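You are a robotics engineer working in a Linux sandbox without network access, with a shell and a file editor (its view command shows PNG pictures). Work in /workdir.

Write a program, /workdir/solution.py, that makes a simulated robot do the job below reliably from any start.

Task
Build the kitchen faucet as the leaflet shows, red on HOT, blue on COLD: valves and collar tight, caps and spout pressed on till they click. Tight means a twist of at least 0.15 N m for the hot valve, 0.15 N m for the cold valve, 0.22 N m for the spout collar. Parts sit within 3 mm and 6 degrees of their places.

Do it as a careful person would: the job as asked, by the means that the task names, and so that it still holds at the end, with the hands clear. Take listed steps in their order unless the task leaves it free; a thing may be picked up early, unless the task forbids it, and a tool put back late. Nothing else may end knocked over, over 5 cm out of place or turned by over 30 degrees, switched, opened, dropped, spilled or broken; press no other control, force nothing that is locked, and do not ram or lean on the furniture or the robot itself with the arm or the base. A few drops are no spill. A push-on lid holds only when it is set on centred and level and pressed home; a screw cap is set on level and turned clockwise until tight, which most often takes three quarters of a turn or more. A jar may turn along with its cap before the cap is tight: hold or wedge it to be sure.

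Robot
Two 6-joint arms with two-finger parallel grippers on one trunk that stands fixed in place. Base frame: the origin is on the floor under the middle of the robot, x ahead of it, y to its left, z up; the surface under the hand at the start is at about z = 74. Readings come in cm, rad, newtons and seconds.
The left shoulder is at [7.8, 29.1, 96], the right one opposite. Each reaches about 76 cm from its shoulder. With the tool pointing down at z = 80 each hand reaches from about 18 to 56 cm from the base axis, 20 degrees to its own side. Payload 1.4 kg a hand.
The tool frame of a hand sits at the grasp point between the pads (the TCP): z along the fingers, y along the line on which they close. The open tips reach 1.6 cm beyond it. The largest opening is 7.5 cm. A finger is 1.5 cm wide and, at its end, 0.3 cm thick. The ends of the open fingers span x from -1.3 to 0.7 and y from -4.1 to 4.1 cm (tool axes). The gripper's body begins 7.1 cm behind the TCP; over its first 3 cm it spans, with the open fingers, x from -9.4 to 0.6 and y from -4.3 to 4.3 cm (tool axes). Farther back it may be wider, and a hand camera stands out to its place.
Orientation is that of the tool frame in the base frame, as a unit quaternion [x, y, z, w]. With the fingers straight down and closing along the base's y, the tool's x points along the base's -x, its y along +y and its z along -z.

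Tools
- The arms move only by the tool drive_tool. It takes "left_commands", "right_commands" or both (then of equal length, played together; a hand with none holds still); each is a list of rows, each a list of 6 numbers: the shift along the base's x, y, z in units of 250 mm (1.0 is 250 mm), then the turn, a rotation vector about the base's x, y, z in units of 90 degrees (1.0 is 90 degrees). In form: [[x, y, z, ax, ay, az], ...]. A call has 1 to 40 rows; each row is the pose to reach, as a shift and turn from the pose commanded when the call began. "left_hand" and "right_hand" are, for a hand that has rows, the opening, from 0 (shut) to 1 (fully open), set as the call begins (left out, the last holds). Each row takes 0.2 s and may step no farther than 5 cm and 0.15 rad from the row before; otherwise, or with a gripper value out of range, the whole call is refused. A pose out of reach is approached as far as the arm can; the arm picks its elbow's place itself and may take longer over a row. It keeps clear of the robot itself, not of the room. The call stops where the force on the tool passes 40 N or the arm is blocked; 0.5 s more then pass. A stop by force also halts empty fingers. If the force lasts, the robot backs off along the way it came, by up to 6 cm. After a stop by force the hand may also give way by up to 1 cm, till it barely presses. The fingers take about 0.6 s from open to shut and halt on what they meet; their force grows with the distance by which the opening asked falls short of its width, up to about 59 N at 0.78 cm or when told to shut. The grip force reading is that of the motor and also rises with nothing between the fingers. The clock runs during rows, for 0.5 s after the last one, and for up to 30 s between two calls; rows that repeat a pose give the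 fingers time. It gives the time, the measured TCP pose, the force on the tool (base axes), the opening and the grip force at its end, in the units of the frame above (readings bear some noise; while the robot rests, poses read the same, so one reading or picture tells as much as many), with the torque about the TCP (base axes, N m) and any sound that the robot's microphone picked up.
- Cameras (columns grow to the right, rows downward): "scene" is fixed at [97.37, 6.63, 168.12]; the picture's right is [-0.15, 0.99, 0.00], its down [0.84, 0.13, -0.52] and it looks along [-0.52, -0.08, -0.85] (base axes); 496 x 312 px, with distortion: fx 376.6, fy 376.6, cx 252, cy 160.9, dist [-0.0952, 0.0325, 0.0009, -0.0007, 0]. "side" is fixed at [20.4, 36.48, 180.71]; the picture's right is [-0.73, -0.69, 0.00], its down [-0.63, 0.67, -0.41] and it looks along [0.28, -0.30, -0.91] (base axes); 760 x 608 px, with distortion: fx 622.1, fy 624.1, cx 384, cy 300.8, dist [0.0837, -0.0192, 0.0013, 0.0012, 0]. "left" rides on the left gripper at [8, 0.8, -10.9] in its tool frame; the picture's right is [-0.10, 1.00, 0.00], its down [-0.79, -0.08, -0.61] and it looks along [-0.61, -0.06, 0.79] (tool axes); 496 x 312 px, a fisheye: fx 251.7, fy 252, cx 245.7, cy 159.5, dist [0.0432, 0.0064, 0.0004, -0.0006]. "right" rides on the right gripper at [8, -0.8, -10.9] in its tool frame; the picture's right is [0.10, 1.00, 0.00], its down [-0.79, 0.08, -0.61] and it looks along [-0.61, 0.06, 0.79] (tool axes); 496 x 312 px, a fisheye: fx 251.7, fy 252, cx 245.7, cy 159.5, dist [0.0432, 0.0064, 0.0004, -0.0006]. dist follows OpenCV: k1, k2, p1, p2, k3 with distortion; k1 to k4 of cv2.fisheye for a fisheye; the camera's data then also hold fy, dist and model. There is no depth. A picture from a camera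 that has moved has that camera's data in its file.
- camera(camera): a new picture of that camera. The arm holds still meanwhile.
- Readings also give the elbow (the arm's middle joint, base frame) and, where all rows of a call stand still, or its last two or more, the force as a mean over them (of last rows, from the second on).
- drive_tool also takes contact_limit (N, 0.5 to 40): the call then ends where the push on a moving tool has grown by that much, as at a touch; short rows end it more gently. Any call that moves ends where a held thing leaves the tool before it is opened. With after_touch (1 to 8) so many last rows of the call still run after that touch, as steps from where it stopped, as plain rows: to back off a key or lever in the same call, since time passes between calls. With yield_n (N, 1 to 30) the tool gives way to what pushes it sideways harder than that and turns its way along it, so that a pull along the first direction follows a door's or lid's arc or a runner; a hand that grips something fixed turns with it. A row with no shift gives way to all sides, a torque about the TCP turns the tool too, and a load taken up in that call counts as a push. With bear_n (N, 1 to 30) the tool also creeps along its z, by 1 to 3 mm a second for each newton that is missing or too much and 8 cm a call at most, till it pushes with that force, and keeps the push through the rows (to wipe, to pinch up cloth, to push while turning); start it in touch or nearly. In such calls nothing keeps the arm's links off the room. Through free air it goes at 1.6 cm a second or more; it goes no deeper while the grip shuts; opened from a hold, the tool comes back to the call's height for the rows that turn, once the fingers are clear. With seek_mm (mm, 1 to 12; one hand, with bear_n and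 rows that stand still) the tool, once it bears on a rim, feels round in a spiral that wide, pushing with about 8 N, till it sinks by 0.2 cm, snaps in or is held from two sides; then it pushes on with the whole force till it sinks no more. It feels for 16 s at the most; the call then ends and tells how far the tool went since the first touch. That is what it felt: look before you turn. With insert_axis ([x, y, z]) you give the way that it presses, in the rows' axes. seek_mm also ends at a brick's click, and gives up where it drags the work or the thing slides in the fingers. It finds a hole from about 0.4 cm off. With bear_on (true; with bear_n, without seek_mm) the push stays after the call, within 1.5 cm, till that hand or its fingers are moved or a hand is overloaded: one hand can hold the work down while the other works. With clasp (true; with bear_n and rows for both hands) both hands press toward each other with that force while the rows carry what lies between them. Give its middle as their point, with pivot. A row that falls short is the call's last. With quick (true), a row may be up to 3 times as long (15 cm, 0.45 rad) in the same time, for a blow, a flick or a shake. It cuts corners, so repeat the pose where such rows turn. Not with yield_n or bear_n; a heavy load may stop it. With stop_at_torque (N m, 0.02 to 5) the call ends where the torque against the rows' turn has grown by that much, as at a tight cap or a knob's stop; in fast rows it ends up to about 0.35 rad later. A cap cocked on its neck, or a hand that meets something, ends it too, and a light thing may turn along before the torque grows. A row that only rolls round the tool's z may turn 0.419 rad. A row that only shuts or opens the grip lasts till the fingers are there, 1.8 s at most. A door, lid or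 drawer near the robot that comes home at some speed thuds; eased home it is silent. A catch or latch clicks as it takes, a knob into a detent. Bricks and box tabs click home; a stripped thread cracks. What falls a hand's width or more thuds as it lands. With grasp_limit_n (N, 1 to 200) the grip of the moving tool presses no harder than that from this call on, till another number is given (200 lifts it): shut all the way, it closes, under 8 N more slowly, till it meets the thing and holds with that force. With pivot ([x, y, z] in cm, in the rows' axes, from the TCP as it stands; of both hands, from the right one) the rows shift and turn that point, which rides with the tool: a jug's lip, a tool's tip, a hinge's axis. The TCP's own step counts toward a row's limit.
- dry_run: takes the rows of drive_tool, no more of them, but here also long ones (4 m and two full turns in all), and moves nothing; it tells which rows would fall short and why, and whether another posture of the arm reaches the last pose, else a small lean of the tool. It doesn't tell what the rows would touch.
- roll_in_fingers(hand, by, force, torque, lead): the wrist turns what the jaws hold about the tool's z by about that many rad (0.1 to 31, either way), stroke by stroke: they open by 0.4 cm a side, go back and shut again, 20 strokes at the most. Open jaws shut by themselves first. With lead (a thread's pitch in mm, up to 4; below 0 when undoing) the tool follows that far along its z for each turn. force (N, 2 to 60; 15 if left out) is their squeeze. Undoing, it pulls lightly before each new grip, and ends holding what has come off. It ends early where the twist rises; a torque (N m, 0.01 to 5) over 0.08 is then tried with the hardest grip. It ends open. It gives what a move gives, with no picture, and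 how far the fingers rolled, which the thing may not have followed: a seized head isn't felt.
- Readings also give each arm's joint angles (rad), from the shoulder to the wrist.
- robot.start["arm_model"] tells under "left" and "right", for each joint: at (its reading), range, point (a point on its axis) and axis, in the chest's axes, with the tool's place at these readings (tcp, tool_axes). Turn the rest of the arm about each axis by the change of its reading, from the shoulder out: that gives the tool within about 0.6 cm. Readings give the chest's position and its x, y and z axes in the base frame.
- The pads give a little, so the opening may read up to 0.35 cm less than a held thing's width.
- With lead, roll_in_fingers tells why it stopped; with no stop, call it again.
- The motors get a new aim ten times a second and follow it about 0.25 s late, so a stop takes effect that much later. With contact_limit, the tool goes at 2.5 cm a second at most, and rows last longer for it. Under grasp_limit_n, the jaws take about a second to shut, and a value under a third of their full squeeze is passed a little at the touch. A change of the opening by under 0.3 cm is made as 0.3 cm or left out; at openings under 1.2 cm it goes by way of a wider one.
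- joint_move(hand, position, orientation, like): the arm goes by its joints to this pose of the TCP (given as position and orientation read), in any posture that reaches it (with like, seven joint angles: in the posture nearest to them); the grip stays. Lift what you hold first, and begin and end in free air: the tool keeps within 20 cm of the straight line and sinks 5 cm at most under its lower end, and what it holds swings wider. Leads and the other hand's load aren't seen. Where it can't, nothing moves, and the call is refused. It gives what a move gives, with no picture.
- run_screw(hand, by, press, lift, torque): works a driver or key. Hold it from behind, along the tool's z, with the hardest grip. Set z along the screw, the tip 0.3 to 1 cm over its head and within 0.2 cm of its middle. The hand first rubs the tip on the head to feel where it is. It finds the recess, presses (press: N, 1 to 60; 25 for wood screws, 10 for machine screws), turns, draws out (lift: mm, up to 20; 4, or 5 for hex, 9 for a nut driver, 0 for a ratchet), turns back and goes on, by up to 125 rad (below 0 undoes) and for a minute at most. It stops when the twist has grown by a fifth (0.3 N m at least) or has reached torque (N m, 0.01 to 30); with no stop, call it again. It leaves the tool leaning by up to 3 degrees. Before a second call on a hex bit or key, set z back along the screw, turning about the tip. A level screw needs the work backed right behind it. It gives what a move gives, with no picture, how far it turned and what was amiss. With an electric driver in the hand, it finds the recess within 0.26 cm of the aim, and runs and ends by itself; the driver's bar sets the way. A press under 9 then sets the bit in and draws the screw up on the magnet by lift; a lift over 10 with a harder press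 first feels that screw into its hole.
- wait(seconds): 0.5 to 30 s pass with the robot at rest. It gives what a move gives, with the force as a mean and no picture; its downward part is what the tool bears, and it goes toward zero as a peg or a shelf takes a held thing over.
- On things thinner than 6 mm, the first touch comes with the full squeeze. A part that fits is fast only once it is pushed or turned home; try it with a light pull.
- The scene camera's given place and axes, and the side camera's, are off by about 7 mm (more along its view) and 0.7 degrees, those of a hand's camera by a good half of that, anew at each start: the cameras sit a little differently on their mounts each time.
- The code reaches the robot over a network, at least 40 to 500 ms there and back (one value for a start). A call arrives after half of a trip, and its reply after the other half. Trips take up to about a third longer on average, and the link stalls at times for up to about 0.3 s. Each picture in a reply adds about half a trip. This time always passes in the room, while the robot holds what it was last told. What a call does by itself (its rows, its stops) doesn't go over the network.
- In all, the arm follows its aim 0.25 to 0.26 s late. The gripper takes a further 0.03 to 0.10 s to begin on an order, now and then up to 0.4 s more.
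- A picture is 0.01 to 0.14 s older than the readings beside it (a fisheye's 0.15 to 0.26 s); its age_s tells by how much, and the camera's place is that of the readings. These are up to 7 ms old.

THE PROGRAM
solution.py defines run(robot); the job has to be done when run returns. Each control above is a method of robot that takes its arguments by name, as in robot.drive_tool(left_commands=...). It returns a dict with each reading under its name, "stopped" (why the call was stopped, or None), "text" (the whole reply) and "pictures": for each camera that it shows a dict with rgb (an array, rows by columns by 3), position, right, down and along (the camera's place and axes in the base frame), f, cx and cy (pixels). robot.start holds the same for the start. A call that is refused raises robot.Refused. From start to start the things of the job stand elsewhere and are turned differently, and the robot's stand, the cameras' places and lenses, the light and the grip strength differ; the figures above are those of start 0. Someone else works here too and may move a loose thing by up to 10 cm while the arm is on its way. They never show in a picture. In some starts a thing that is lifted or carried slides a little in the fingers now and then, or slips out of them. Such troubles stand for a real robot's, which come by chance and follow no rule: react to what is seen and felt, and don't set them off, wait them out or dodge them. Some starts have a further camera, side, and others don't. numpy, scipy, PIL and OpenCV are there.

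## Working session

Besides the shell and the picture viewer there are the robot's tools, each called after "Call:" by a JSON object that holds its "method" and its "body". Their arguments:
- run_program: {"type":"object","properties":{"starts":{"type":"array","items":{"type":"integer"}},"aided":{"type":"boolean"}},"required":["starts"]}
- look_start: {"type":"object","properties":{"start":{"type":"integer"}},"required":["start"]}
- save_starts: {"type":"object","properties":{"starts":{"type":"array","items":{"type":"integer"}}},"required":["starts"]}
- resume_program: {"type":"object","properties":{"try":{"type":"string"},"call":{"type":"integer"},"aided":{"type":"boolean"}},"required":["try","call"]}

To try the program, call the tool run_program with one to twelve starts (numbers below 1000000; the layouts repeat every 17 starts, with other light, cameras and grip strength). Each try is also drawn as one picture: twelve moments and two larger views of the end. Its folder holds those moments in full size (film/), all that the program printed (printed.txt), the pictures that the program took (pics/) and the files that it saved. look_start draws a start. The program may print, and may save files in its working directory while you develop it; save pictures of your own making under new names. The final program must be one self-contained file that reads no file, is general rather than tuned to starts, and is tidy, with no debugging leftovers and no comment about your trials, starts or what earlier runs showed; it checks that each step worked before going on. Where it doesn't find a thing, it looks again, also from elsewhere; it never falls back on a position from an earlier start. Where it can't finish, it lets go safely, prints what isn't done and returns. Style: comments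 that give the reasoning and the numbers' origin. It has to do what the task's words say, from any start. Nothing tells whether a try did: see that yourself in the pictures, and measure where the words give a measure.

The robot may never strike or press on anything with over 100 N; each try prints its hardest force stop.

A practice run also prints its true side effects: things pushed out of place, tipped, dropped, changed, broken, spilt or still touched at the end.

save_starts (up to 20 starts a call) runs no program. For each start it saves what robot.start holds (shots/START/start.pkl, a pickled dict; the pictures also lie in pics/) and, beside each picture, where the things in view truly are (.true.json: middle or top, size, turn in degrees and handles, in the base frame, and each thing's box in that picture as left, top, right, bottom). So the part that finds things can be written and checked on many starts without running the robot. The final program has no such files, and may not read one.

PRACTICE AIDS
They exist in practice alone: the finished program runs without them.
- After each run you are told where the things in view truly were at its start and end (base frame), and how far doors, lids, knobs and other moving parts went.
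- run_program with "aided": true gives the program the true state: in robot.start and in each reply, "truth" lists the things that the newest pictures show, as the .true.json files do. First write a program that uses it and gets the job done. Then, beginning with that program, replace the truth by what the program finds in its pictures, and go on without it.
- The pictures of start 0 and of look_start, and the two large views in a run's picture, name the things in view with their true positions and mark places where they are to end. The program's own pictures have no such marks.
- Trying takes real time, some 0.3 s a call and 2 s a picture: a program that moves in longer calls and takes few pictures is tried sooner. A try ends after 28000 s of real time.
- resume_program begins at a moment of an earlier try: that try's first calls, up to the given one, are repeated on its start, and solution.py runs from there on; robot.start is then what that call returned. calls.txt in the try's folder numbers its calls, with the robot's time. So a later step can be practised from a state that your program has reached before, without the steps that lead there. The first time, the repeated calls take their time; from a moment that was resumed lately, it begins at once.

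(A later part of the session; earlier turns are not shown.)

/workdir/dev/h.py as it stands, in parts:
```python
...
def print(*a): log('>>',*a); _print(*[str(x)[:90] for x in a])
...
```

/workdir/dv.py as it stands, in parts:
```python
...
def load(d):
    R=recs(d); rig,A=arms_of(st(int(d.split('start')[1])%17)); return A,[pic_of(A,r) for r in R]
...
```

Call:
{"method": "run_program", "body": {"starts": [92,93,94,104,105,106,103,102], "aided": true}}

```text
start 92: the program ran to its end; ended at 1194 s after 624 calls; force stops 0; side effects: none; picture: runs/041_start92/film.png
truly, at the start (base frame, cm): jumper washer middle [33.4, 24.8, 75.4], turned 8.0 degrees; valve shroud middle [22.2, 10.2, 76.6], turned 2.0 degrees; cross handle middle [51.5, -15.0, 74.8], turned -171.0 degrees; jumper washer middle [31.8, 14.6, 75.4], turned -60.0 degrees; valve shroud middle [32.8, 36.4, 76.6], turned 98.0 degrees; cross handle middle [31.6, -36.7, 74.8], turned 120.0 degrees; spout seal middle [25.3, -23.2, 74.2], turned 2.0 degrees; hot valve middle [39.6, 13.6, 75.3], turned -172.0 degrees; hot index cap middle [19.8, -29.2, 74.8], turned -9.0 degrees; cold valve middle [24.5, 33.4, 75.3], turned 115.0 degrees; cold index cap middle [33.6, 7.2, 74.8], turned -135.0 degrees; spout collar middle [33.0, -2.5, 75.7], turned 41.0 degrees; swan neck spout middle [51.5, -39.1, 83.5], turned -90.0 degrees; valve board middle [46.5, 24.0, 75.2], turned -90.0 degrees; faucet leaflet middle [70.2, 10.1, 87.3], turned -101.0 degrees
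truly, at the end (base frame, cm): jumper washer middle [33.4, 24.8, 75.4], turned 8.0 degrees; valve shroud middle [22.2, 10.2, 76.6], turned 2.0 degrees; cross handle middle [51.5, -15.0, 74.8], turned -171.0 degrees; jumper washer middle [31.8, 14.6, 75.4], turned -60.0 degrees; valve shroud middle [32.8, 36.4, 76.6], turned 98.0 degrees; cross handle middle [31.6, -36.7, 74.8], turned 120.0 degrees; spout seal middle [43.5, -5.1, 78.6], turned 8.0 degrees; hot valve middle [39.6, 13.6, 75.3], turned -172.0 degrees; hot index cap middle [19.8, -29.2, 74.8], turned -9.0 degrees; cold valve middle [24.5, 33.4, 75.3], turned 115.0 degrees; cold index cap middle [33.6, 7.2, 74.8], turned -135.0 degrees; spout collar middle [43.5, -5.0, 81.3], turned 33.0 degrees; swan neck spout middle [48.2, -14.4, 81.4], turned -86.0 degrees; valve board middle [46.5, 24.0, 75.2], turned -90.0 degrees; spout board middle [50.6, -36.1, 75.6], turned -90.0 degrees
truly, parts that move: tea box lid turns from 0 (shut) to 150 (open) degrees: -0 at the start, -0 to -0 on the way, -0 at the end
Setback: stopped in row 8 (right hand): the held thing left the tool; the commanded pose i
Setback: dev drop
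Setback: the spout doesn't show where it should
Setback: the spout isn't where it was
Giving up: dev: too many searches
Not done: spout

start 93: the program ran to its end; ended at 1017 s after 645 calls; force stops 0; side effects: none; picture: runs/041_start93/film.png
truly, at the start (base frame, cm): jumper washer middle [18.7, 13.6, 75.4], turned -109.0 degrees; valve shroud middle [24.8, 47.0, 76.6], turned 26.0 degrees; cross handle middle [25.3, -31.0, 74.8], turned -173.0 degrees; jumper washer middle [23.4, 30.3, 75.4], turned -149.0 degrees; valve shroud middle [25.1, 18.7, 76.6], turned 65.0 degrees; cross handle middle [21.3, -9.8, 74.8], turned -75.0 degrees; spout seal middle [25.7, -7.0, 74.2], turned -61.0 degrees; hot valve middle [49.5, 36.1, 75.3], turned -97.0 degrees; hot index cap middle [24.4, 1.5, 74.8], turned 110.0 degrees; cold valve middle [42.0, 44.6, 75.3], turned 12.0 degrees; cold index cap middle [21.1, 39.2, 74.8], turned -131.0 degrees; spout collar middle [30.3, 8.2, 75.7], turned -168.0 degrees; swan neck spout middle [47.4, -27.2, 83.5], turned -91.0 degrees; valve board middle [41.5, 34.0, 75.2], turned -90.0 degrees; spout board middle [46.6, -24.2, 75.6], turned -91.0 degrees; faucet leaflet middle [65.2, 18.0, 87.3], turned -93.0 degrees
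truly, at the end (base frame, cm): jumper washer middle [18.7, 13.6, 75.4], turned -109.0 degrees; valve shroud middle [24.8, 47.0, 76.6], turned 26.0 degrees; cross handle middle [25.3, -31.0, 74.8], turned -173.0 degrees; jumper washer middle [23.4, 30.3, 75.4], turned -149.0 degrees; valve shroud middle [25.1, 18.7, 76.6], turned 65.0 degrees; cross handle middle [21.3, -9.8, 74.8], turned -75.0 degrees; spout seal middle [38.5, 5.0, 78.6], turned -38.0 degrees; hot valve middle [49.5, 36.1, 75.3], turned -97.0 degrees; hot index cap middle [24.4, 1.5, 74.8], turned 110.0 degrees; cold valve middle [42.0, 44.6, 75.3], turned 12.0 degrees; cold index cap middle [21.1, 39.2, 74.8], turned -131.0 degrees; spout collar middle [38.5, 5.0, 81.3], turned 118.0 degrees; swan neck spout middle [33.0, 4.6, 90.1], turned -86.0 degrees; valve board middle [41.5, 34.0, 75.2], turned -90.0 degrees; spout board middle [46.6, -24.2, 75.6], turned -92.0 degrees
truly, parts that move: tea box lid turns from 0 (shut) to 150 (open) degrees: -0 at the start, -0 to -0 on the way, -0 at the end
Setback: the collar isn't where it was
Setback: dev drop
The faucet is built.

start 94: the program ran to its end; ended at 849 s after 496 calls; force stops 0; side effects: mixer index hot on the floor; mixer shroud on the floor; mixer spout on the floor; picture: runs/041_start94/film.png
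truly, at the start (base frame, cm): jumper washer middle [50.8, 26.3, 75.4], turned 63.0 degrees; valve shroud middle [65.6, 29.7, 76.6], turned 126.0 degrees; cross handle middle [45.7, 4.2, 74.8], turned -41.0 degrees; jumper washer middle [35.9, 44.5, 75.4], turned -3.0 degrees; valve shroud middle [36.1, 0.7, 76.6], turned -171.0 degrees; cross handle middle [40.1, -9.1, 74.8], turned 46.0 degrees; spout seal middle [64.6, 0.2, 74.2], turned 58.0 degrees; hot valve middle [51.8, 44.4, 76.3], turned 130.0 degrees; hot index cap middle [30.7, 10.0, 74.8], turned 178.0 degrees; cold valve middle [28.9, 32.4, 75.3], turned 156.0 degrees; cold index cap middle [67.1, 15.8, 74.8], turned 175.0 degrees; spout collar middle [37.1, 9.8, 75.7], turned -113.0 degrees; swan neck spout middle [52.7, -29.6, 83.5], turned -105.0 degrees; valve board middle [53.9, 38.6, 75.2], turned -110.0 degrees; spout board middle [52.7, -26.5, 75.6], turned -105.0 degrees
truly, at the end (base frame, cm): jumper washer middle [50.8, 26.3, 75.4], turned 63.0 degrees; valve shroud middle [65.6, 29.7, 76.6], turned 126.0 degrees; cross handle middle [45.7, 4.2, 74.8], turned -41.0 degrees; jumper washer middle [35.9, 44.5, 75.4], turned -3.0 degrees; valve shroud middle [-159.1, -41.3, 2.1], turned 25.0 degrees; cross handle middle [40.1, -9.1, 74.8], turned 46.0 degrees; spout seal middle [53.5, 5.0, 78.6], turned 22.0 degrees; hot valve middle [51.8, 44.4, 76.3], turned 130.0 degrees; hot index cap middle [76.2, -52.9, 0.8], turned 119.0 degrees; cold valve middle [28.9, 32.4, 75.3], turned 156.0 degrees; cold index cap middle [67.1, 15.8, 74.8], turned 175.0 degrees; spout collar middle [53.5, 5.0, 81.3], turned 136.0 degrees; swan neck spout middle [18.8, -45.1, 1.1], turned -167.0 degrees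; valve board middle [53.9, 38.6, 75.2], turned -110.0 degrees; spout board middle [52.1, -26.4, 75.6], turned -106.0 degrees
Setback: the collar doesn't show where it should
Setback: dev drop
Giving up: no spout was found
Not done: spout

start 104: the program ran to its end; ended at 1786 s after 893 calls; force stops 0; side effects: none; picture: runs/041_start104/film.png
truly, at the start (base frame, cm): jumper washer middle [32.2, 22.0, 75.4], turned -146.0 degrees; valve shroud middle [26.3, 26.6, 76.6], turned -107.0 degrees; cross handle middle [28.0, -5.8, 74.8], turned -90.0 degrees; jumper washer middle [50.6, 3.6, 75.4], turned -127.0 degrees; valve shroud middle [20.5, -4.6, 76.6], turned -111.0 degrees; cross handle middle [26.3, -17.6, 74.8], turned 41.0 degrees; spout seal middle [48.7, -22.4, 74.2], turned 147.0 degrees; hot valve middle [18.4, 14.5, 75.3], turned -132.0 degrees; hot index cap middle [28.4, 2.9, 74.8], turned -91.0 degrees; cold valve middle [47.8, 12.0, 75.3], turned -61.0 degrees; cold index cap middle [21.4, 2.5, 74.8], turned 34.0 degrees; spout collar middle [24.7, -28.2, 75.7], turned -165.0 degrees; swan neck spout middle [41.6, -39.0, 83.5], turned -95.0 degrees; valve board middle [41.5, 24.0, 75.2], turned -90.0 degrees; spout board middle [41.0, -36.0, 75.6], turned -95.0 degrees; faucet leaflet middle [65.6, 2.7, 87.3], turned -88.0 degrees
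truly, at the end (base frame, cm): jumper washer middle [32.2, 22.0, 75.4], turned -146.0 degrees; valve shroud middle [26.3, 26.6, 76.6], turned -107.0 degrees; cross handle middle [28.0, -5.8, 74.8], turned -90.0 degrees; jumper washer middle [50.6, 3.6, 75.4], turned -127.0 degrees; valve shroud middle [20.5, -4.6, 76.6], turned -111.0 degrees; cross handle middle [26.3, -17.6, 74.8], turned 41.0 degrees; spout seal middle [38.5, -5.0, 78.6], turned -180.0 degrees; hot valve middle [18.4, 14.5, 75.3], turned -132.0 degrees; hot index cap middle [28.4, 2.9, 74.8], turned -91.0 degrees; cold valve middle [47.8, 12.0, 75.3], turned -61.0 degrees; cold index cap middle [21.4, 2.5, 74.8], turned 34.0 degrees; spout collar middle [38.5, -5.0, 81.3], turned 23.0 degrees; swan neck spout middle [37.0, -13.9, 77.2], turned -128.0 degrees; spout board middle [41.0, -35.8, 75.6], turned -95.0 degrees; valve board middle [41.5, 24.0, 75.2], turned -90.0 degrees
Setback: dev drop
Setback: the spout is out of reach
Setback: the spout is out of reach
Setback: the spout isn't where it was
Setback: the spout is out of reach
Giving up: dev: too many searches
Not done: spout

start 105: the program ran to its end; ended at 604 s after 324 calls; force stops 0; side effects: none; picture: runs/041_start105/film.png
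truly, at the start (base frame, cm): jumper washer middle [31.3, 25.9, 75.4], turned 54.0 degrees; valve shroud middle [55.0, 32.6, 76.6], turned 117.0 degrees; cross handle middle [24.3, -9.7, 74.8], turned -111.0 degrees; jumper washer middle [30.1, 1.4, 75.4], turned 74.0 degrees; valve shroud middle [34.6, 12.1, 76.6], turned 67.0 degrees; cross handle middle [21.6, 1.7, 74.8], turned 96.0 degrees; spout seal middle [38.1, -37.6, 74.2], turned 96.0 degrees; hot valve middle [23.2, 32.3, 75.3], turned -88.0 degrees; hot index cap middle [52.9, 2.0, 74.8], turned -111.0 degrees; cold valve middle [18.9, 23.2, 75.3], turned -172.0 degrees; cold index cap middle [55.4, -3.6, 74.8], turned 75.0 degrees; spout collar middle [24.8, 11.1, 75.7], turned -111.0 degrees; swan neck spout middle [50.4, -33.5, 83.5], turned -69.0 degrees; spout board middle [48.5, -31.0, 75.6], turned -69.0 degrees; valve board middle [46.5, 24.0, 75.2], turned -90.0 degrees
truly, at the end (base frame, cm): jumper washer middle [31.3, 25.9, 75.4], turned 54.0 degrees; valve shroud middle [55.0, 32.6, 76.6], turned 117.0 degrees; cross handle middle [24.3, -9.7, 74.8], turned -111.0 degrees; jumper washer middle [30.1, 1.4, 75.4], turned 74.0 degrees; valve shroud middle [34.6, 12.1, 76.6], turned 67.0 degrees; cross handle middle [21.6, 1.7, 74.8], turned 96.0 degrees; spout seal middle [43.5, -5.0, 78.6], turned 168.0 degrees; hot valve middle [23.2, 32.3, 75.3], turned -88.0 degrees; hot index cap middle [52.9, 2.0, 74.8], turned -111.0 degrees; cold valve middle [18.9, 23.2, 75.3], turned -172.0 degrees; cold index cap middle [55.4, -3.6, 74.8], turned 75.0 degrees; spout collar middle [43.5, -5.0, 81.3], turned 100.0 degrees; swan neck spout middle [38.0, -5.1, 90.1], turned -89.0 degrees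; valve board middle [46.5, 24.0, 75.2], turned -90.0 degrees; spout board middle [48.5, -31.0, 75.6], turned -69.0 degrees
Setback: dev drop
The faucet is built.

start 106: the program ran to its end; ended at 885 s after 478 calls; force stops 0; side effects: none; picture: runs/041_start106/film.png
truly, at the start (base frame, cm): jumper washer middle [42.2, 32.3, 75.4], turned -42.0 degrees; valve shroud middle [20.2, 29.6, 76.6], turned -154.0 degrees; cross handle middle [30.8, -10.5, 74.8], turned 91.0 degrees; jumper washer middle [29.0, 23.8, 75.4], turned 175.0 degrees; valve shroud middle [33.4, 0.0, 76.6], turned -96.0 degrees; cross handle middle [28.7, 13.7, 74.8], turned 176.0 degrees; spout seal middle [25.0, -2.7, 74.2], turned -153.0 degrees; hot valve middle [61.9, 40.0, 75.3], turned 169.0 degrees; hot index cap middle [56.9, 5.2, 74.8], turned -58.0 degrees; cold valve middle [58.5, 11.2, 75.3], turned -167.0 degrees; cold index cap middle [20.2, 7.6, 74.8], turned -137.0 degrees; spout collar middle [55.1, 20.5, 75.7], turned -83.0 degrees; swan neck spout middle [39.9, -31.2, 83.5], turned -75.0 degrees; spout board middle [38.3, -28.5, 75.6], turned -75.0 degrees; valve board middle [53.6, 34.4, 75.2], turned -105.0 degrees
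truly, at the end (base frame, cm): jumper washer middle [42.2, 32.3, 75.4], turned -42.0 degrees; valve shroud middle [20.2, 29.6, 76.6], turned -154.0 degrees; cross handle middle [30.8, -10.5, 74.8], turned 91.0 degrees; jumper washer middle [29.0, 23.8, 75.4], turned 175.0 degrees; valve shroud middle [32.6, 0.7, 76.6], turned -100.0 degrees; cross handle middle [28.7, 13.7, 74.8], turned 176.0 degrees; spout seal middle [43.5, 5.0, 78.6], turned -129.0 degrees; hot valve middle [61.9, 40.0, 75.3], turned 169.0 degrees; hot index cap middle [56.9, 5.2, 74.8], turned -58.0 degrees; cold valve middle [58.5, 11.2, 75.3], turned -167.0 degrees; cold index cap middle [20.2, 7.6, 74.8], turned -137.0 degrees; spout collar middle [43.5, 5.0, 81.3], turned 121.0 degrees; swan neck spout middle [38.0, 5.0, 90.1], turned -90.0 degrees; spout board middle [38.2, -28.5, 75.6], turned -75.0 degrees; valve board middle [53.6, 34.4, 75.2], turned -105.0 degrees
Setback: dev drop
Setback: the spout is out of reach
The faucet is built.

start 103: the program ran to its end; ended at 929 s after 580 calls; force stops 0; side effects: none; picture: runs/041_start103/film.png
truly, at the start (base frame, cm): jumper washer middle [34.0, 16.5, 75.4], turned -165.0 degrees; valve shroud middle [40.5, 27.2, 76.6], turned -21.0 degrees; cross handle middle [37.8, -12.5, 74.8], turned -20.0 degrees; jumper washer middle [68.9, 29.7, 75.4], turned -19.0 degrees; valve shroud middle [37.7, 40.7, 76.6], turned 148.0 degrees; cross handle middle [28.1, 0.1, 74.8], turned -65.0 degrees; spout seal middle [52.1, -17.0, 74.2], turned 128.0 degrees; hot valve middle [39.9, -1.2, 75.3], turned -71.0 degrees; hot index cap middle [35.3, 8.7, 74.8], turned -102.0 degrees; cold valve middle [32.4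, 23.8, 75.3], turned 109.0 degrees; cold index cap middle [41.8, 18.1, 74.8], turned 132.0 degrees; spout collar middle [27.0, -11.0, 75.7], turned 59.0 degrees; swan neck spout middle [44.0, -35.0, 83.5], turned -87.0 degrees; spout board middle [43.0, -32.0, 75.6], turned -87.0 degrees; valve board middle [51.5, 29.0, 75.2], turned -90.0 degrees
truly, at the end (base frame, cm): jumper washer middle [34.0, 16.5, 75.4], turned -165.0 degrees; valve shroud middle [40.5, 27.2, 76.6], turned -21.0 degrees; cross handle middle [38.1, -12.8, 74.8], turned -19.0 degrees; jumper washer middle [68.9, 29.7, 75.4], turned -19.0 degrees; valve shroud middle [37.7, 40.7, 76.6], turned 148.0 degrees; cross handle middle [28.2, -0.2, 74.8], turned -65.0 degrees; spout seal middle [48.5, 0.0, 78.6], turned -158.0 degrees; hot valve middle [39.9, -1.2, 75.3], turned -71.0 degrees; hot index cap middle [35.7, 7.9, 74.8], turned -104.0 degrees; cold valve middle [32.4, 23.8, 75.3], turned 109.0 degrees; cold index cap middle [41.8, 18.1, 74.8], turned 132.0 degrees; spout collar middle [48.5, 0.0, 81.3], turned -160.0 degrees; swan neck spout middle [43.0, 0.0, 90.1], turned -90.0 degrees; spout board middle [42.7, -32.0, 75.6], turned -87.0 degrees; valve board middle [51.5, 29.0, 75.2], turned -90.0 degrees
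truly, parts that move: tea box lid turns from 0 (shut) to 150 (open) degrees: -0 at the start, -0 to -0 on the way, -0 at the end
Setback: stopped in row 4 (right hand): the held thing left the tool; the commanded pose i
Setback: dev drop
Setback: the spout isn't where it was
The faucet is built.

start 102: the program ran to its end; ended at 1045 s after 607 calls; force stops 1, the hardest at 40 N; side effects: none; picture: runs/041_start102/film.png
truly, at the start (base frame, cm): jumper washer middle [47.2, 17.1, 75.4], turned 38.0 degrees; valve shroud middle [60.0, 43.0, 76.6], turned -166.0 degrees; cross handle middle [33.1, -19.2, 74.8], turned -92.0 degrees; jumper washer middle [49.6, 31.9, 75.4], turned 157.0 degrees; valve shroud middle [33.9, 35.2, 76.6], turned 42.0 degrees; cross handle middle [63.7, 2.5, 74.8], turned -162.0 degrees; spout seal middle [54.6, -19.0, 74.2], turned -76.0 degrees; hot valve middle [69.2, 14.2, 75.3], turned 27.0 degrees; hot index cap middle [58.4, -18.9, 74.8], turned 150.0 degrees; cold valve middle [29.1, 17.0, 75.3], turned 100.0 degrees; cold index cap middle [32.6, -4.6, 74.8], turned 77.0 degrees; spout collar middle [40.0, 24.6, 75.7], turned -15.0 degrees; swan neck spout middle [60.7, -36.0, 83.5], turned -78.0 degrees; valve board middle [56.5, 29.0, 75.2], turned -90.0 degrees
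truly, at the end (base frame, cm): jumper washer middle [47.2, 17.1, 75.4], turned 38.0 degrees; valve shroud middle [60.0, 43.0, 76.6], turned -166.0 degrees; cross handle middle [33.1, -19.2, 74.8], turned -92.0 degrees; jumper washer middle [49.6, 31.9, 75.4], turned 157.0 degrees; valve shroud middle [33.9, 35.2, 76.6], turned 42.0 degrees; cross handle middle [63.7, 2.5, 74.8], turned -162.0 degrees; spout seal middle [53.5, -0.1, 78.6], turned -61.0 degrees; hot valve middle [69.2, 14.2, 75.3], turned 27.0 degrees; hot index cap middle [58.4, -18.9, 74.8], turned 150.0 degrees; cold valve middle [29.1, 17.0, 75.3], turned 100.0 degrees; cold index cap middle [32.6, -4.6, 74.8], turned 77.0 degrees; spout collar middle [53.5, 0.0, 81.3], turned 136.0 degrees; swan neck spout middle [48.0, -0.1, 90.1], turned -89.0 degrees; valve board middle [56.5, 29.0, 75.2], turned -90.0 degrees; spout board middle [59.1, -33.2, 75.6], turned -78.0 degrees
Setback: dev drop
Setback: the fingers met something on their way to the spout
Setback: the spout isn't where it was
The faucet is built.
```

```bash
cd /workdir; for s in 92 94 104; do echo == $s; grep -n "dev drop" runs/041_start$s/log.txt | head -1; n=$(grep -n "dev drop" runs/041_start$s/log.txt | head -1 | cut -d: -f1); tail -n +$n runs/041_start$s/log.txt | cut -c1-260 | head -50; done
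```

```text
== 92
51:[292 515s] dev drop at 14 21 [ 56.68 -15.29  78.35]
[292 515s] dev drop at 14 21 [ 56.68 -15.29  78.35]
[292 515s]    insert SETBACK dev drop
[292 515s] >> Setback: dev drop
[335 585s]    search pic 53 for ['spout'] near [ 51.48 -15.21  87.03] {'reach': np.float64(20.388936422945314)} found [] truth [('swan neck spout', [48.2, -14.4, 81.4], 12)]
[335 585s] STEP spout
[342 602s]    check pic 55 BLIND False rating 0.31 0.18/204 0.12/173 off [-0.37  0.09 -0.68] err [-7.05  4.83  8.19] tilt 6/12 true [48.2, -14.4, 81.4] yaw -86.0
[362 643s]    search_faucet pic 61 for ['spout'] found [] truth [('swan neck spout', [48.2, -14.4, 81.4], 12)]
[432 780s]    search pic 84 for ['spout'] near None {'away': 30.0} found [] truth [('swan neck spout', [48.2, -14.4, 81.4], 12)]
[451 820s]    search_faucet pic 90 for ['spout'] found [] truth [('swan neck spout', [48.2, -14.4, 81.4], 12)]
[533 970s]    search pic 117 for ['spout'] near None {'away': 24.0} found [] truth [('swan neck spout', [48.2, -14.4, 81.4], 12)]
[552 1011s]    search_faucet pic 123 for ['spout'] found [] truth [('swan neck spout', [48.2, -14.4, 81.4], 12)]
[556 1036s]    search pic 124 for ['spout'] near None {'away': 20.0} found [('spout', 0.81, [68.1, -17.7, 82.5])] truth [('swan neck spout', [48.2, -14.4, 81.4], 12)]
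[556 1036s]    next_move spout right grip 5 cost 272.3 risk 264.9 tilt 66>23 from [ 68.07 -17.67  82.49] rest (array([18.2 ,  4.43, 75.  ]), np.False_)
[562 1063s]    inspect pic 126 0.78 0.33/84 moved [-17.99 -22.79   1.01] err [  2.01 -24.98   2.09] tilt 1/12 true [48.2, -14.4, 81.4] yaw -86.0
[562 1063s]    next_move spout right grip 0 cost 0.3 risk 0.0 tilt 21>23 from [ 50.08 -40.46  83.49] rest None
[566 1071s]    take SETBACK the spout doesn't show where it should
[566 1071s] >> Setback: the spout doesn't show where it should
[566 1071s] STEP spout
[566 1071s]    next_move spout right grip 2 cost 1.0 risk 0.2 tilt 21>23 from [ 50.08 -40.46  83.49] rest None
[576 1087s]    inspect SETBACK the spout isn't where it was
[576 1087s] >> Setback: the spout isn't where it was
[597 1122s]    search pic 137 for ['spout'] near [ 50.08 -40.46  83.49] {'reach': np.float64(20.388936422945314)} found [] truth [('swan neck spout', [48.2, -14.4, 81.4], 12)]
[597 1122s] STEP spout
[603 1137s]    check pic 139 BLIND False rating 0.31 0.17/226 0.14/182 off [-0.8   0.09 -0.07] err [-7.24  4.39  8.62] tilt 5/12 true [48.2, -14.4, 81.4] yaw -86.0
[623 1178s]    search_faucet pic 145 for ['spout'] found [] truth [('swan neck spout', [48.2, -14.4, 81.4], 12)]
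[623 1178s] >> Giving up: dev: too many searches
[624 1194s] >> Not done: spout
[624 1194s] END cpu 145 MB 549 pics 145
== 94
48:[269 439s] dev drop at 17 20 [56.23  3.28 85.15]
[269 439s] dev drop at 17 20 [56.23  3.28 85.15]
[269 439s]    insert SETBACK dev drop
[269 439s] >> Setback: dev drop
[292 469s]    ! None heard: thud, thud, thud
[301 477s]    search pic 40 for ['spout'] near [50.89  3.03 93.75] {'reach': np.float64(20.388936422945314)} found [] truth [('swan neck spout', [18.8, -45.1, 1.1], 91)]
[301 477s] STEP spout
[308 491s]    check pic 42 BLIND False rating 0.38 0.20/150 0.19/269 off [-0.83  0.15  0.17] err [29.88 53.19 89.41] tilt 5/91 true [18.8, -45.1, 1.1] yaw -167.0
[327 520s]    search_faucet pic 48 for ['spout'] found [] truth [('swan neck spout', [18.8, -45.1, 1.1], 91)]
[398 644s]    search pic 71 for ['spout'] near None {'away': 30.0} found [] truth [('swan neck spout', [18.8, -45.1, 1.1], 91)]
[418 683s]    search_faucet pic 77 for ['spout'] found [] truth [('swan neck spout', [18.8, -45.1, 1.1], 91)]
[476 792s]    search pic 96 for ['spout'] near None {'away': 24.0} found [] truth [('swan neck spout', [18.8, -45.1, 1.1], 91)]
[495 826s]    search_faucet pic 102 for ['spout'] found [] truth [('swan neck spout', [18.8, -45.1, 1.1], 91)]
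[496 848s]    search pic 102 for ['spout'] near None {'away': 20.0} found [] truth [('swan neck spout', [18.8, -45.1, 1.1], 91)]
[496 848s] >> Giving up: no spout was found
[496 848s] >> Not done: spout
[496 848s] END cpu 116 MB 546 pics 102
== 104
40:[246 439s] dev drop at 10 15 [ 46.86 -12.27  81.06]
[246 439s] dev drop at 10 15 [ 46.86 -12.27  81.06]
[246 439s]    insert SETBACK dev drop
[246 439s] >> Setback: dev drop
[288 497s]    search pic 42 for ['spout'] near [ 41.4  -12.38  89.59] {'reach': np.float64(20.388936422945314)} found [] truth [('swan neck spout', [37.0, -13.9, 77.2], 80)]
[288 497s] STEP spout
[295 512s]    check pic 44 BLIND False rating 0.32 0.14/178 0.19/157 off [-0.45  0.57 -0.98] err [ 4.6  13.53 11.89] tilt 10/80 true [37.0, -13.9, 77.2] yaw -128.0
[315 555s]    search_faucet pic 50 for ['spout'] found [('spout', 0.99, [37.3, -13.6, 77.2])] truth [('swan neck spout', [37.0, -13.9, 77.2], 80)]
[315 555s]    next_move spout NONE
[321 584s]    inspect pic 52 1.04 0.43/249 0.41/216 moved [0.5  0.04 0.01] err [ 0.33 -0.06  0.02] tilt 80/80 true [37.0, -13.9, 77.2] yaw -128.0
[321 584s]    next_move spout NONE
[321 584s]    shove spout most inf False pic 52 from [ 37.75 -13.6   77.22] by [0. 0. 0.]
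[321 584s] >> Setback: the spout is out of reach
[358 642s]    search pic 64 for ['spout'] near [ 37.75 -13.6   77.22] {'reach': np.float64(20.388936422945314)} found [] truth [('swan neck spout', [37.0, -13.9, 77.2], 80)]
[358 642s] STEP spout
[365 659s]    check pic 66 BLIND False rating 0.31 0.19/214 0.13/234 off [-1.12  0.24  0.4 ] err [ 4.19  3.79 12.39] tilt 8/80 true [37.0, -13.9, 77.2] yaw -128.0
[385 702s]    search_faucet pic 72 for ['spout'] found [('spout', 0.83, [37.5, -13.7, 77.2])] truth [('swan neck spout', [37.0, -13.9, 77.2], 80)]
[385 702s]    next_move spout NONE
[391 731s]    inspect pic 74 0.81 0.42/248 0.39/220 moved [0.29 0.11 0.01] err [ 0.33 -0.03  0.04] tilt 80/80 true [37.0, -13.9, 77.2] yaw -128.0
[391 731s]    next_move spout NONE
[391 731s]    shove spout most inf False pic 74 from [ 37.76 -13.56  77.24] by [0. 0. 0.]
[391 731s] >> Setback: the spout is out of reach
[428 787s]    search pic 86 for ['spout'] near [ 37.76 -13.56  77.24] {'reach': np.float64(20.388936422945314)} found [] truth [('swan neck spout', [37.0, -13.9, 77.2], 80)]
[428 787s] STEP spout
[435 803s]    check pic 88 BLIND False rating 0.31 0.14/181 0.17/162 off [-0.56  0.33 -0.82] err [ 4.66 13.61 11.81] tilt 10/80 true [37.0, -13.9, 77.2] yaw -128.0
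[455 846s]    search_faucet pic 94 for ['spout'] found [('spout', 0.67, [14.1, -30.5, 98.7])] truth [('swan neck spout', [37.0, -13.9, 77.2], 80)]
[455 846s]    next_move spout NONE
[455 846s]    inspect SETBACK the spout isn't where it was
[455 846s] >> Setback: the spout isn't where it was
[464 884s]    search pic 97 for ['spout'] near [ 14.13 -30.48  98.71] {'reach': np.float64(20.388936422945314)} found [] truth [('swan neck spout', [37.0, -13.9, 77.2], 80)]
[464 884s] STEP spout
[470 896s]    check pic 99 BLIND False rating 0.32 0.14/179 0.19/159 off [-0.51  0.45 -0.9 ] err [ 4.66 13.58 11.83] tilt 10/80 true [37.0, -13.9, 77.2] yaw -128.0
[490 939s]    search_faucet pic 105 for ['spout'] found [] truth [('swan neck spout', [37.0, -13.9, 77.2], 80)]
[587 1140s]    search pic 136 for ['spout'] near None {'away': 30.0} found [] truth [('swan neck spout', [37.0, -13.9, 77.2], 80)]
[606 1183s]    search_faucet pic 142 for ['spout'] found [] truth [('swan neck spout', [37.0, -13.9, 77.2], 80)]
[718 1418s]    search pic 178 for ['spout'] near None {'away': 24.0} found [('spout', 0.57, [18.0, 39.1, 75.0])] truth [('swan neck spout', [37.0, -13.9, 77.2], 80)]
[718 1418s]    next_move spout NONE
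[724 1440s]    inspect pic 180 0.67 0.27/143 0.28/142 moved [-0.09 -0.04 -0.  ] err [-18.88  52.79  -2.24] tilt 90/80 true [37.0, -13.9, 77.2] yaw -128.0
[724 1440s]    next_move spout NONE
[724 1440s]    shove spout most inf False pic 180 from [17.93 39.03 74.96] by [0. 0. 0.]
[724 1440s] >> Setback: the spout is out of reach
[748 1480s]    search pic 188 for ['spout'] near [17.93 39.03 74.96] {'reach': np.float64(20.388936422945314)} found [] truth [('swan neck spout', [37.0, -13.9, 77.2], 80)]
[748 1480s] STEP spout
[755 1496s]    check pic 190 BLIND False rating 0.31 0.14/181 0.17/163 off [-0.41  0.47 -0.93] err [ 4.69 13.64 11.82] tilt 9/80 true [37.0, -13.9, 77.2] yaw -128.0
[775 1539s]    search_faucet pic 196 for ['spout'] found [] truth [('swan neck spout', [37.0, -13.9, 77.2], 80)]
[873 1726s]    search pic 228 for ['spout'] near None {'away': 30.0} found [] truth [('swan neck spout', [37.0, -13.9, 77.2], 80)]
[892 1769s]    search_faucet pic 234 for ['spout'] found [] truth [('swan neck spout', [37.0, -13.9, 77.2], 80)]
[892 1769s] >> Giving up: dev: too many searches
[893 1786s] >> Not done: spout
[893 1786s] END cpu 228 MB 563 pics 234
```

View /workdir/runs/041_start94/film.png

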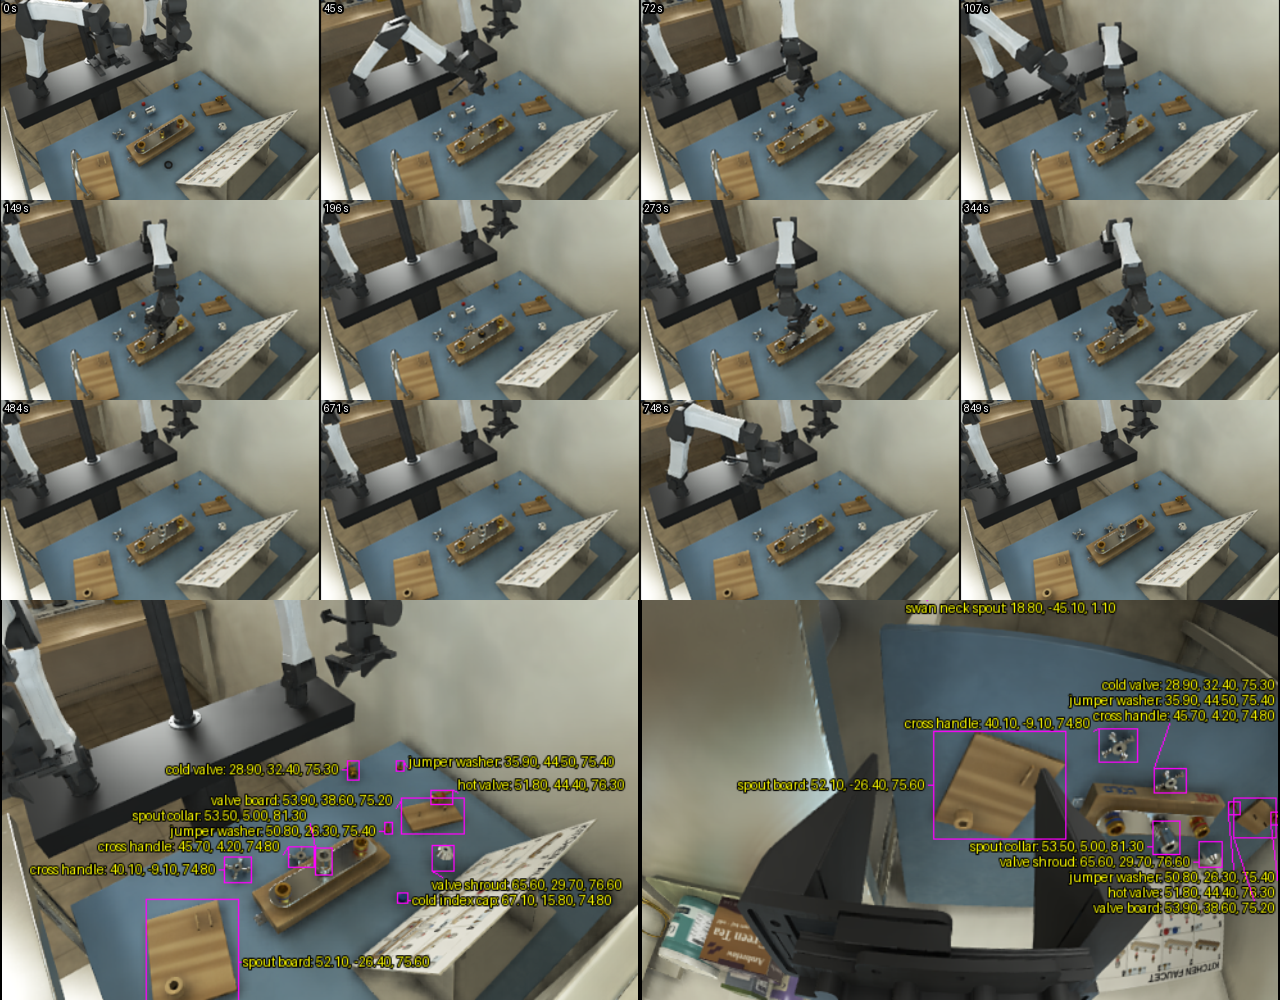

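```bash
cd /workdir; cat dv.py | head -70; python3 - <<E
import pickle,glob
for f in sorted(glob.glob('runs/041_start94/snap*.pkl'))[24:41]:
    p=pickle.load(open(f,'rb'))
    print(p['n'],p['call'],p['cam'],p['tag'],round(p['r']['clock']),[(t['name'],t['centre'],t['tilt']) for t in p['truth'] or [] if 'swan' in t['name'] or 'hot index' in t['name']], p['r'][p['cam']+'_position'])
E
```

```text
# dev helpers on top of the src modules
import glob,pickle,json,types,time,sys
from tl import st,tr,save,grid,lab,big
for _f in sorted(glob.glob('/workdir/src/*.py')): exec(compile(open(_f).read(),_f,'exec'))
np.set_printoptions(precision=2,suppress=True,linewidth=170)
class FakeRobot:
    def __init__(s,start): s.start=start
def arms_of(start):
    rig=Rig(FakeRobot(start)); return rig,{n:Arm(rig,n) for n in SIDES}
def pic_of(arms,rec):
    a=arms[rec['cam']]; a.rig.readings=rec['r']; p=Picture(a,rec['pic']); p.truth=rec.get('truth'); p.tag=rec.get('tag'); p.n=rec.get('n'); return p
def dots(im,uv,s,col=(255,0,255),r=1.0):
    for u in ((np.asarray(uv).reshape(-1,2)+.5)*s-.5):
        if abs(u).max()<5000: cv2.circle(im,tuple(np.round(u*16).astype(int).tolist()),int(16*r),col,-1,cv2.LINE_AA,4)
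def recs(d): return [pickle.load(open(f,'rb')) for f in sorted(glob.glob(glob.glob(f'/workdir/runs/{d}')[0]+'/snap*.pkl'))]
def load(d):
    R=recs(d); rig,A=arms_of(st(int(d.split('start')[1])%17)); return A,[pic_of(A,r) for r in R]
def overlay(p,pieces,pose,s=2,others=(),im=None,col=(255,0,255)):
    if im is None: im=big(p.rgb,s)
    eye=carry(inverse(pose),place_of(p.pose)); sp=3*min(25,distance(place_of(p.pose),place_of(pose)))/252
    rows=np.concatenate([q.edges(eye,sp) for q in pieces]); rows=rows[~hidden(eye,rows[:,:3],pieces)]
    P=carry(pose,rows[:,:3]); P=P[~hidden(place_of(p.pose),P,others)]; dots(im,p.project(P),s,col); return im
def crop(im,p,pt,s,h=40):
    u,v=np.round((p.project(np.array(pt,float))+.5)*s).astype(int); h=int(h*s)
    return cv2.getRectSubPix(im,(2*h,2*h),(float(u),float(v)))
def calib(A,P,start=None):
    for a in A.values(): find_fingertips(a,[p for p in P if p.arm is a and p.tag=='table'])
    f=spot_faucet([p for p in P if p.tag=='table']) if start is None else start
    S=Scene(f[0][1]); F=S.faucet
    F.fits=[x for x in [Thing(FAUCET,g).fit(p,.7,.05) for p,g in f] if x.support>.45]; mis=calibrate(F)
    for it in range(3):
        for p in P: p.reckon()
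        F.fits=[x for x in [F.fit(p,(.5,.25,.15)[it],(.025,.015,.01)[it]) for p in P] if x.support>.45 and x.count>80]; mis=calibrate(F)
    for p in P: p.reckon()
    return S,mis
def zoom(p,pieces,pose,pt,h=30,size=330,others=(),both=False):
    s=size/2/h; c=p.project(np.array(pt,float)); M=np.array([[s,0,size/2-s*c[0]],[0,s,size/2-s*c[1]]])
    im=cv2.warpAffine(p.rgb,M,(size,size),flags=cv2.INTER_CUBIC); raw=im.copy()
    if pieces:
        eye=carry(inverse(pose),place_of(p.pose)); sp=2*distance(place_of(p.pose),pt)/252
        rows=np.concatenate([q.edges(eye,sp) for q in pieces]); rows=rows[~hidden(eye,rows[:,:3],pieces)]
        P=carry(pose,rows[:,:3]); P=P[~hidden(place_of(p.pose),P,others)]; dots(im,p.project(P)@M[:,:2].T+M[:,2],1,(255,0,255),1.1)
    return np.hstack([raw,im]) if both else im
def tpose(t):
    c=t['centre']; L=t['size'][2]
    if t['tilt']>60: return shift(*c)@spin(Z,math.radians(t['yaw']))@spin(Y,math.pi/2)@shift(z=-L/2)
    return shift(c[0],c[1],t['foot_top_z'][0])@spin(Z,math.radians(t['yaw']))
def refload(i):
    FXY,CAL=pickle.load(open('/workdir/v/ref.pkl','rb')); R=recs(f'018_start{i}'); rig,A=arms_of(st(i))
    for h in A: A[h].errors=CAL[i][h]
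    return shift(*FXY[i]),A,[pic_of(A,r) for r in R]
def mosaic(P,T,hx,hy,z,k=.1,pw=8):
    x,y=np.meshgrid(np.arange(hx,-hx,-k),np.arange(hy,-hy,-k),indexing='ij'); Q=carry(T,np.dstack([x,y,0*x+z])); num=den=0
    for p in P:
        uv=p.project(Q); w=sample(p.free,uv)*(30/np.linalg.norm(Q-place_of(p.pose),axis=-1))**pw; num=num+sample(p.smooth,uv)*w[...,None]; den=den+w
    return (num/(den[...,None]+1e-6)).astype(np.uint8)
def truths(P):
    out=[]
    for p in P:
        for t in p.truth or []:
            if not any(o['name']==t['name'] and distance(o['centre'],t['centre'])<1 for o in out): out.append(t)
    return out
KN={'jumper washer':WASHER,'hot valve':HOT_VALVE,'cold valve':COLD_VALVE,'valve shroud':SHROUD,'cross handle':HANDLE,'hot index cap':HOT_CAP,'cold index cap':COLD_CAP,'spout seal':SEAL,'spout collar':COLLAR,'swan neck spout':SPOUT}
BY={k.name:k for k in PARTS}
def detload(i):
    E,F,sb,vb,lf,L=pickle.load(open(f'/workdir/v/det{i}.pkl','rb')); R=[r for r in recs(f'018_start{i}') if r['tag']!='narrow']; rig,A=arms_of(st(i))
    for h in A: A[h].errors,A[h].fingertips=E[h]
    S=Scene(F); S.spout_board,S.valve_board,S.leaflet=sb,vb,lf; S.loose=[Thing(BY[n],T) for n,T,r in L]
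    S.G=F@inverse(shift(*pickle.load(open('/workdir/v/ref.pkl','rb'))[0][i]))
    return S,A,[pic_of(A,r) for r in R]
25 158 left measure 239 [('hot index cap', [30.7, 10.0, 74.8], 0), ('swan neck spout', [52.7, -29.6, 83.5], 1)] [52.92, 4.95, 85.98]
26 160 right measure 240 [('hot index cap', [30.7, 10.0, 74.8], 0), ('swan neck spout', [52.7, -29.6, 83.5], 1)] [47.05, -4.2, 89.56]
27 179 left check 258 [('hot index cap', [30.7, 10.0, 74.8], 0), ('swan neck spout', [52.7, -29.6, 83.5], 1)] [49.8, 6.56, 88.26]
28 181 right check 259 [('hot index cap', [30.7, 10.0, 74.8], 0), ('swan neck spout', [52.7, -29.6, 83.5], 1)] [47.06, -4.21, 89.56]
29 256 right inspect 412 [('hot index cap', [76.2, -52.9, 0.8], 180), ('swan neck spout', [52.7, -29.6, 83.5], 1)] [42.71, -36.0, 98.45]
30 259 right inspect 417 [('hot index cap', [76.2, -52.9, 0.8], 180), ('swan neck spout', [52.7, -29.6, 83.5], 1)] [44.51, -19.64, 97.67]
31 263 right take 423 [('hot index cap', [76.2, -52.9, 0.8], 180), ('swan neck spout', [52.7, -29.6, 83.5], 1)] [49.63, -28.84, 94.22]
32 275 left search 449 [('hot index cap', [76.2, -52.9, 0.8], 180), ('swan neck spout', [24.8, -1.6, 82.0], 153)] [29.25, 14.64, 95.48]
33 278 left search 454 [('hot index cap', [76.2, -52.9, 0.8], 180), ('swan neck spout', [24.8, -1.8, 82.0], 152)] [48.41, 28.64, 96.32]
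34 281 left search 456 [('hot index cap', [76.2, -52.9, 0.8], 180), ('swan neck spout', [24.8, -1.8, 82.0], 152)] [48.4, 28.63, 96.32]
35 284 left search 459 [('hot index cap', [76.2, -52.9, 0.8], 180), ('swan neck spout', [24.8, -1.9, 82.0], 152)] [39.27, 25.56, 99.83]
36 287 left search 461 [('hot index cap', [76.2, -52.9, 0.8], 180), ('swan neck spout', [24.8, -1.9, 82.0], 152)] [37.47, 24.19, 100.18]
37 290 left search 464 [('hot index cap', [76.2, -52.9, 0.8], 180), ('swan neck spout', [24.8, -2.0, 82.0], 152)] [46.13, 29.48, 100.14]
38 295 right search 471 [('hot index cap', [76.2, -52.9, 0.8], 180), ('swan neck spout', [18.8, -45.1, 1.1], 91)] [42.59, -25.3, 96.53]
39 298 right search 474 [('hot index cap', [76.2, -52.9, 0.8], 180), ('swan neck spout', [18.8, -45.1, 1.1], 91)] [52.7, -25.05, 94.74]
40 301 right search 477 [('hot index cap', [76.2, -52.9, 0.8], 180), ('swan neck spout', [18.8, -45.1, 1.1], 91)] [42.48, -22.48, 96.8]
41 305 left check 488 [('hot index cap', [76.2, -52.9, 0.8], 180), ('swan neck spout', [18.8, -45.1, 1.1], 91)] [43.97, 7.19, 103.97]
```

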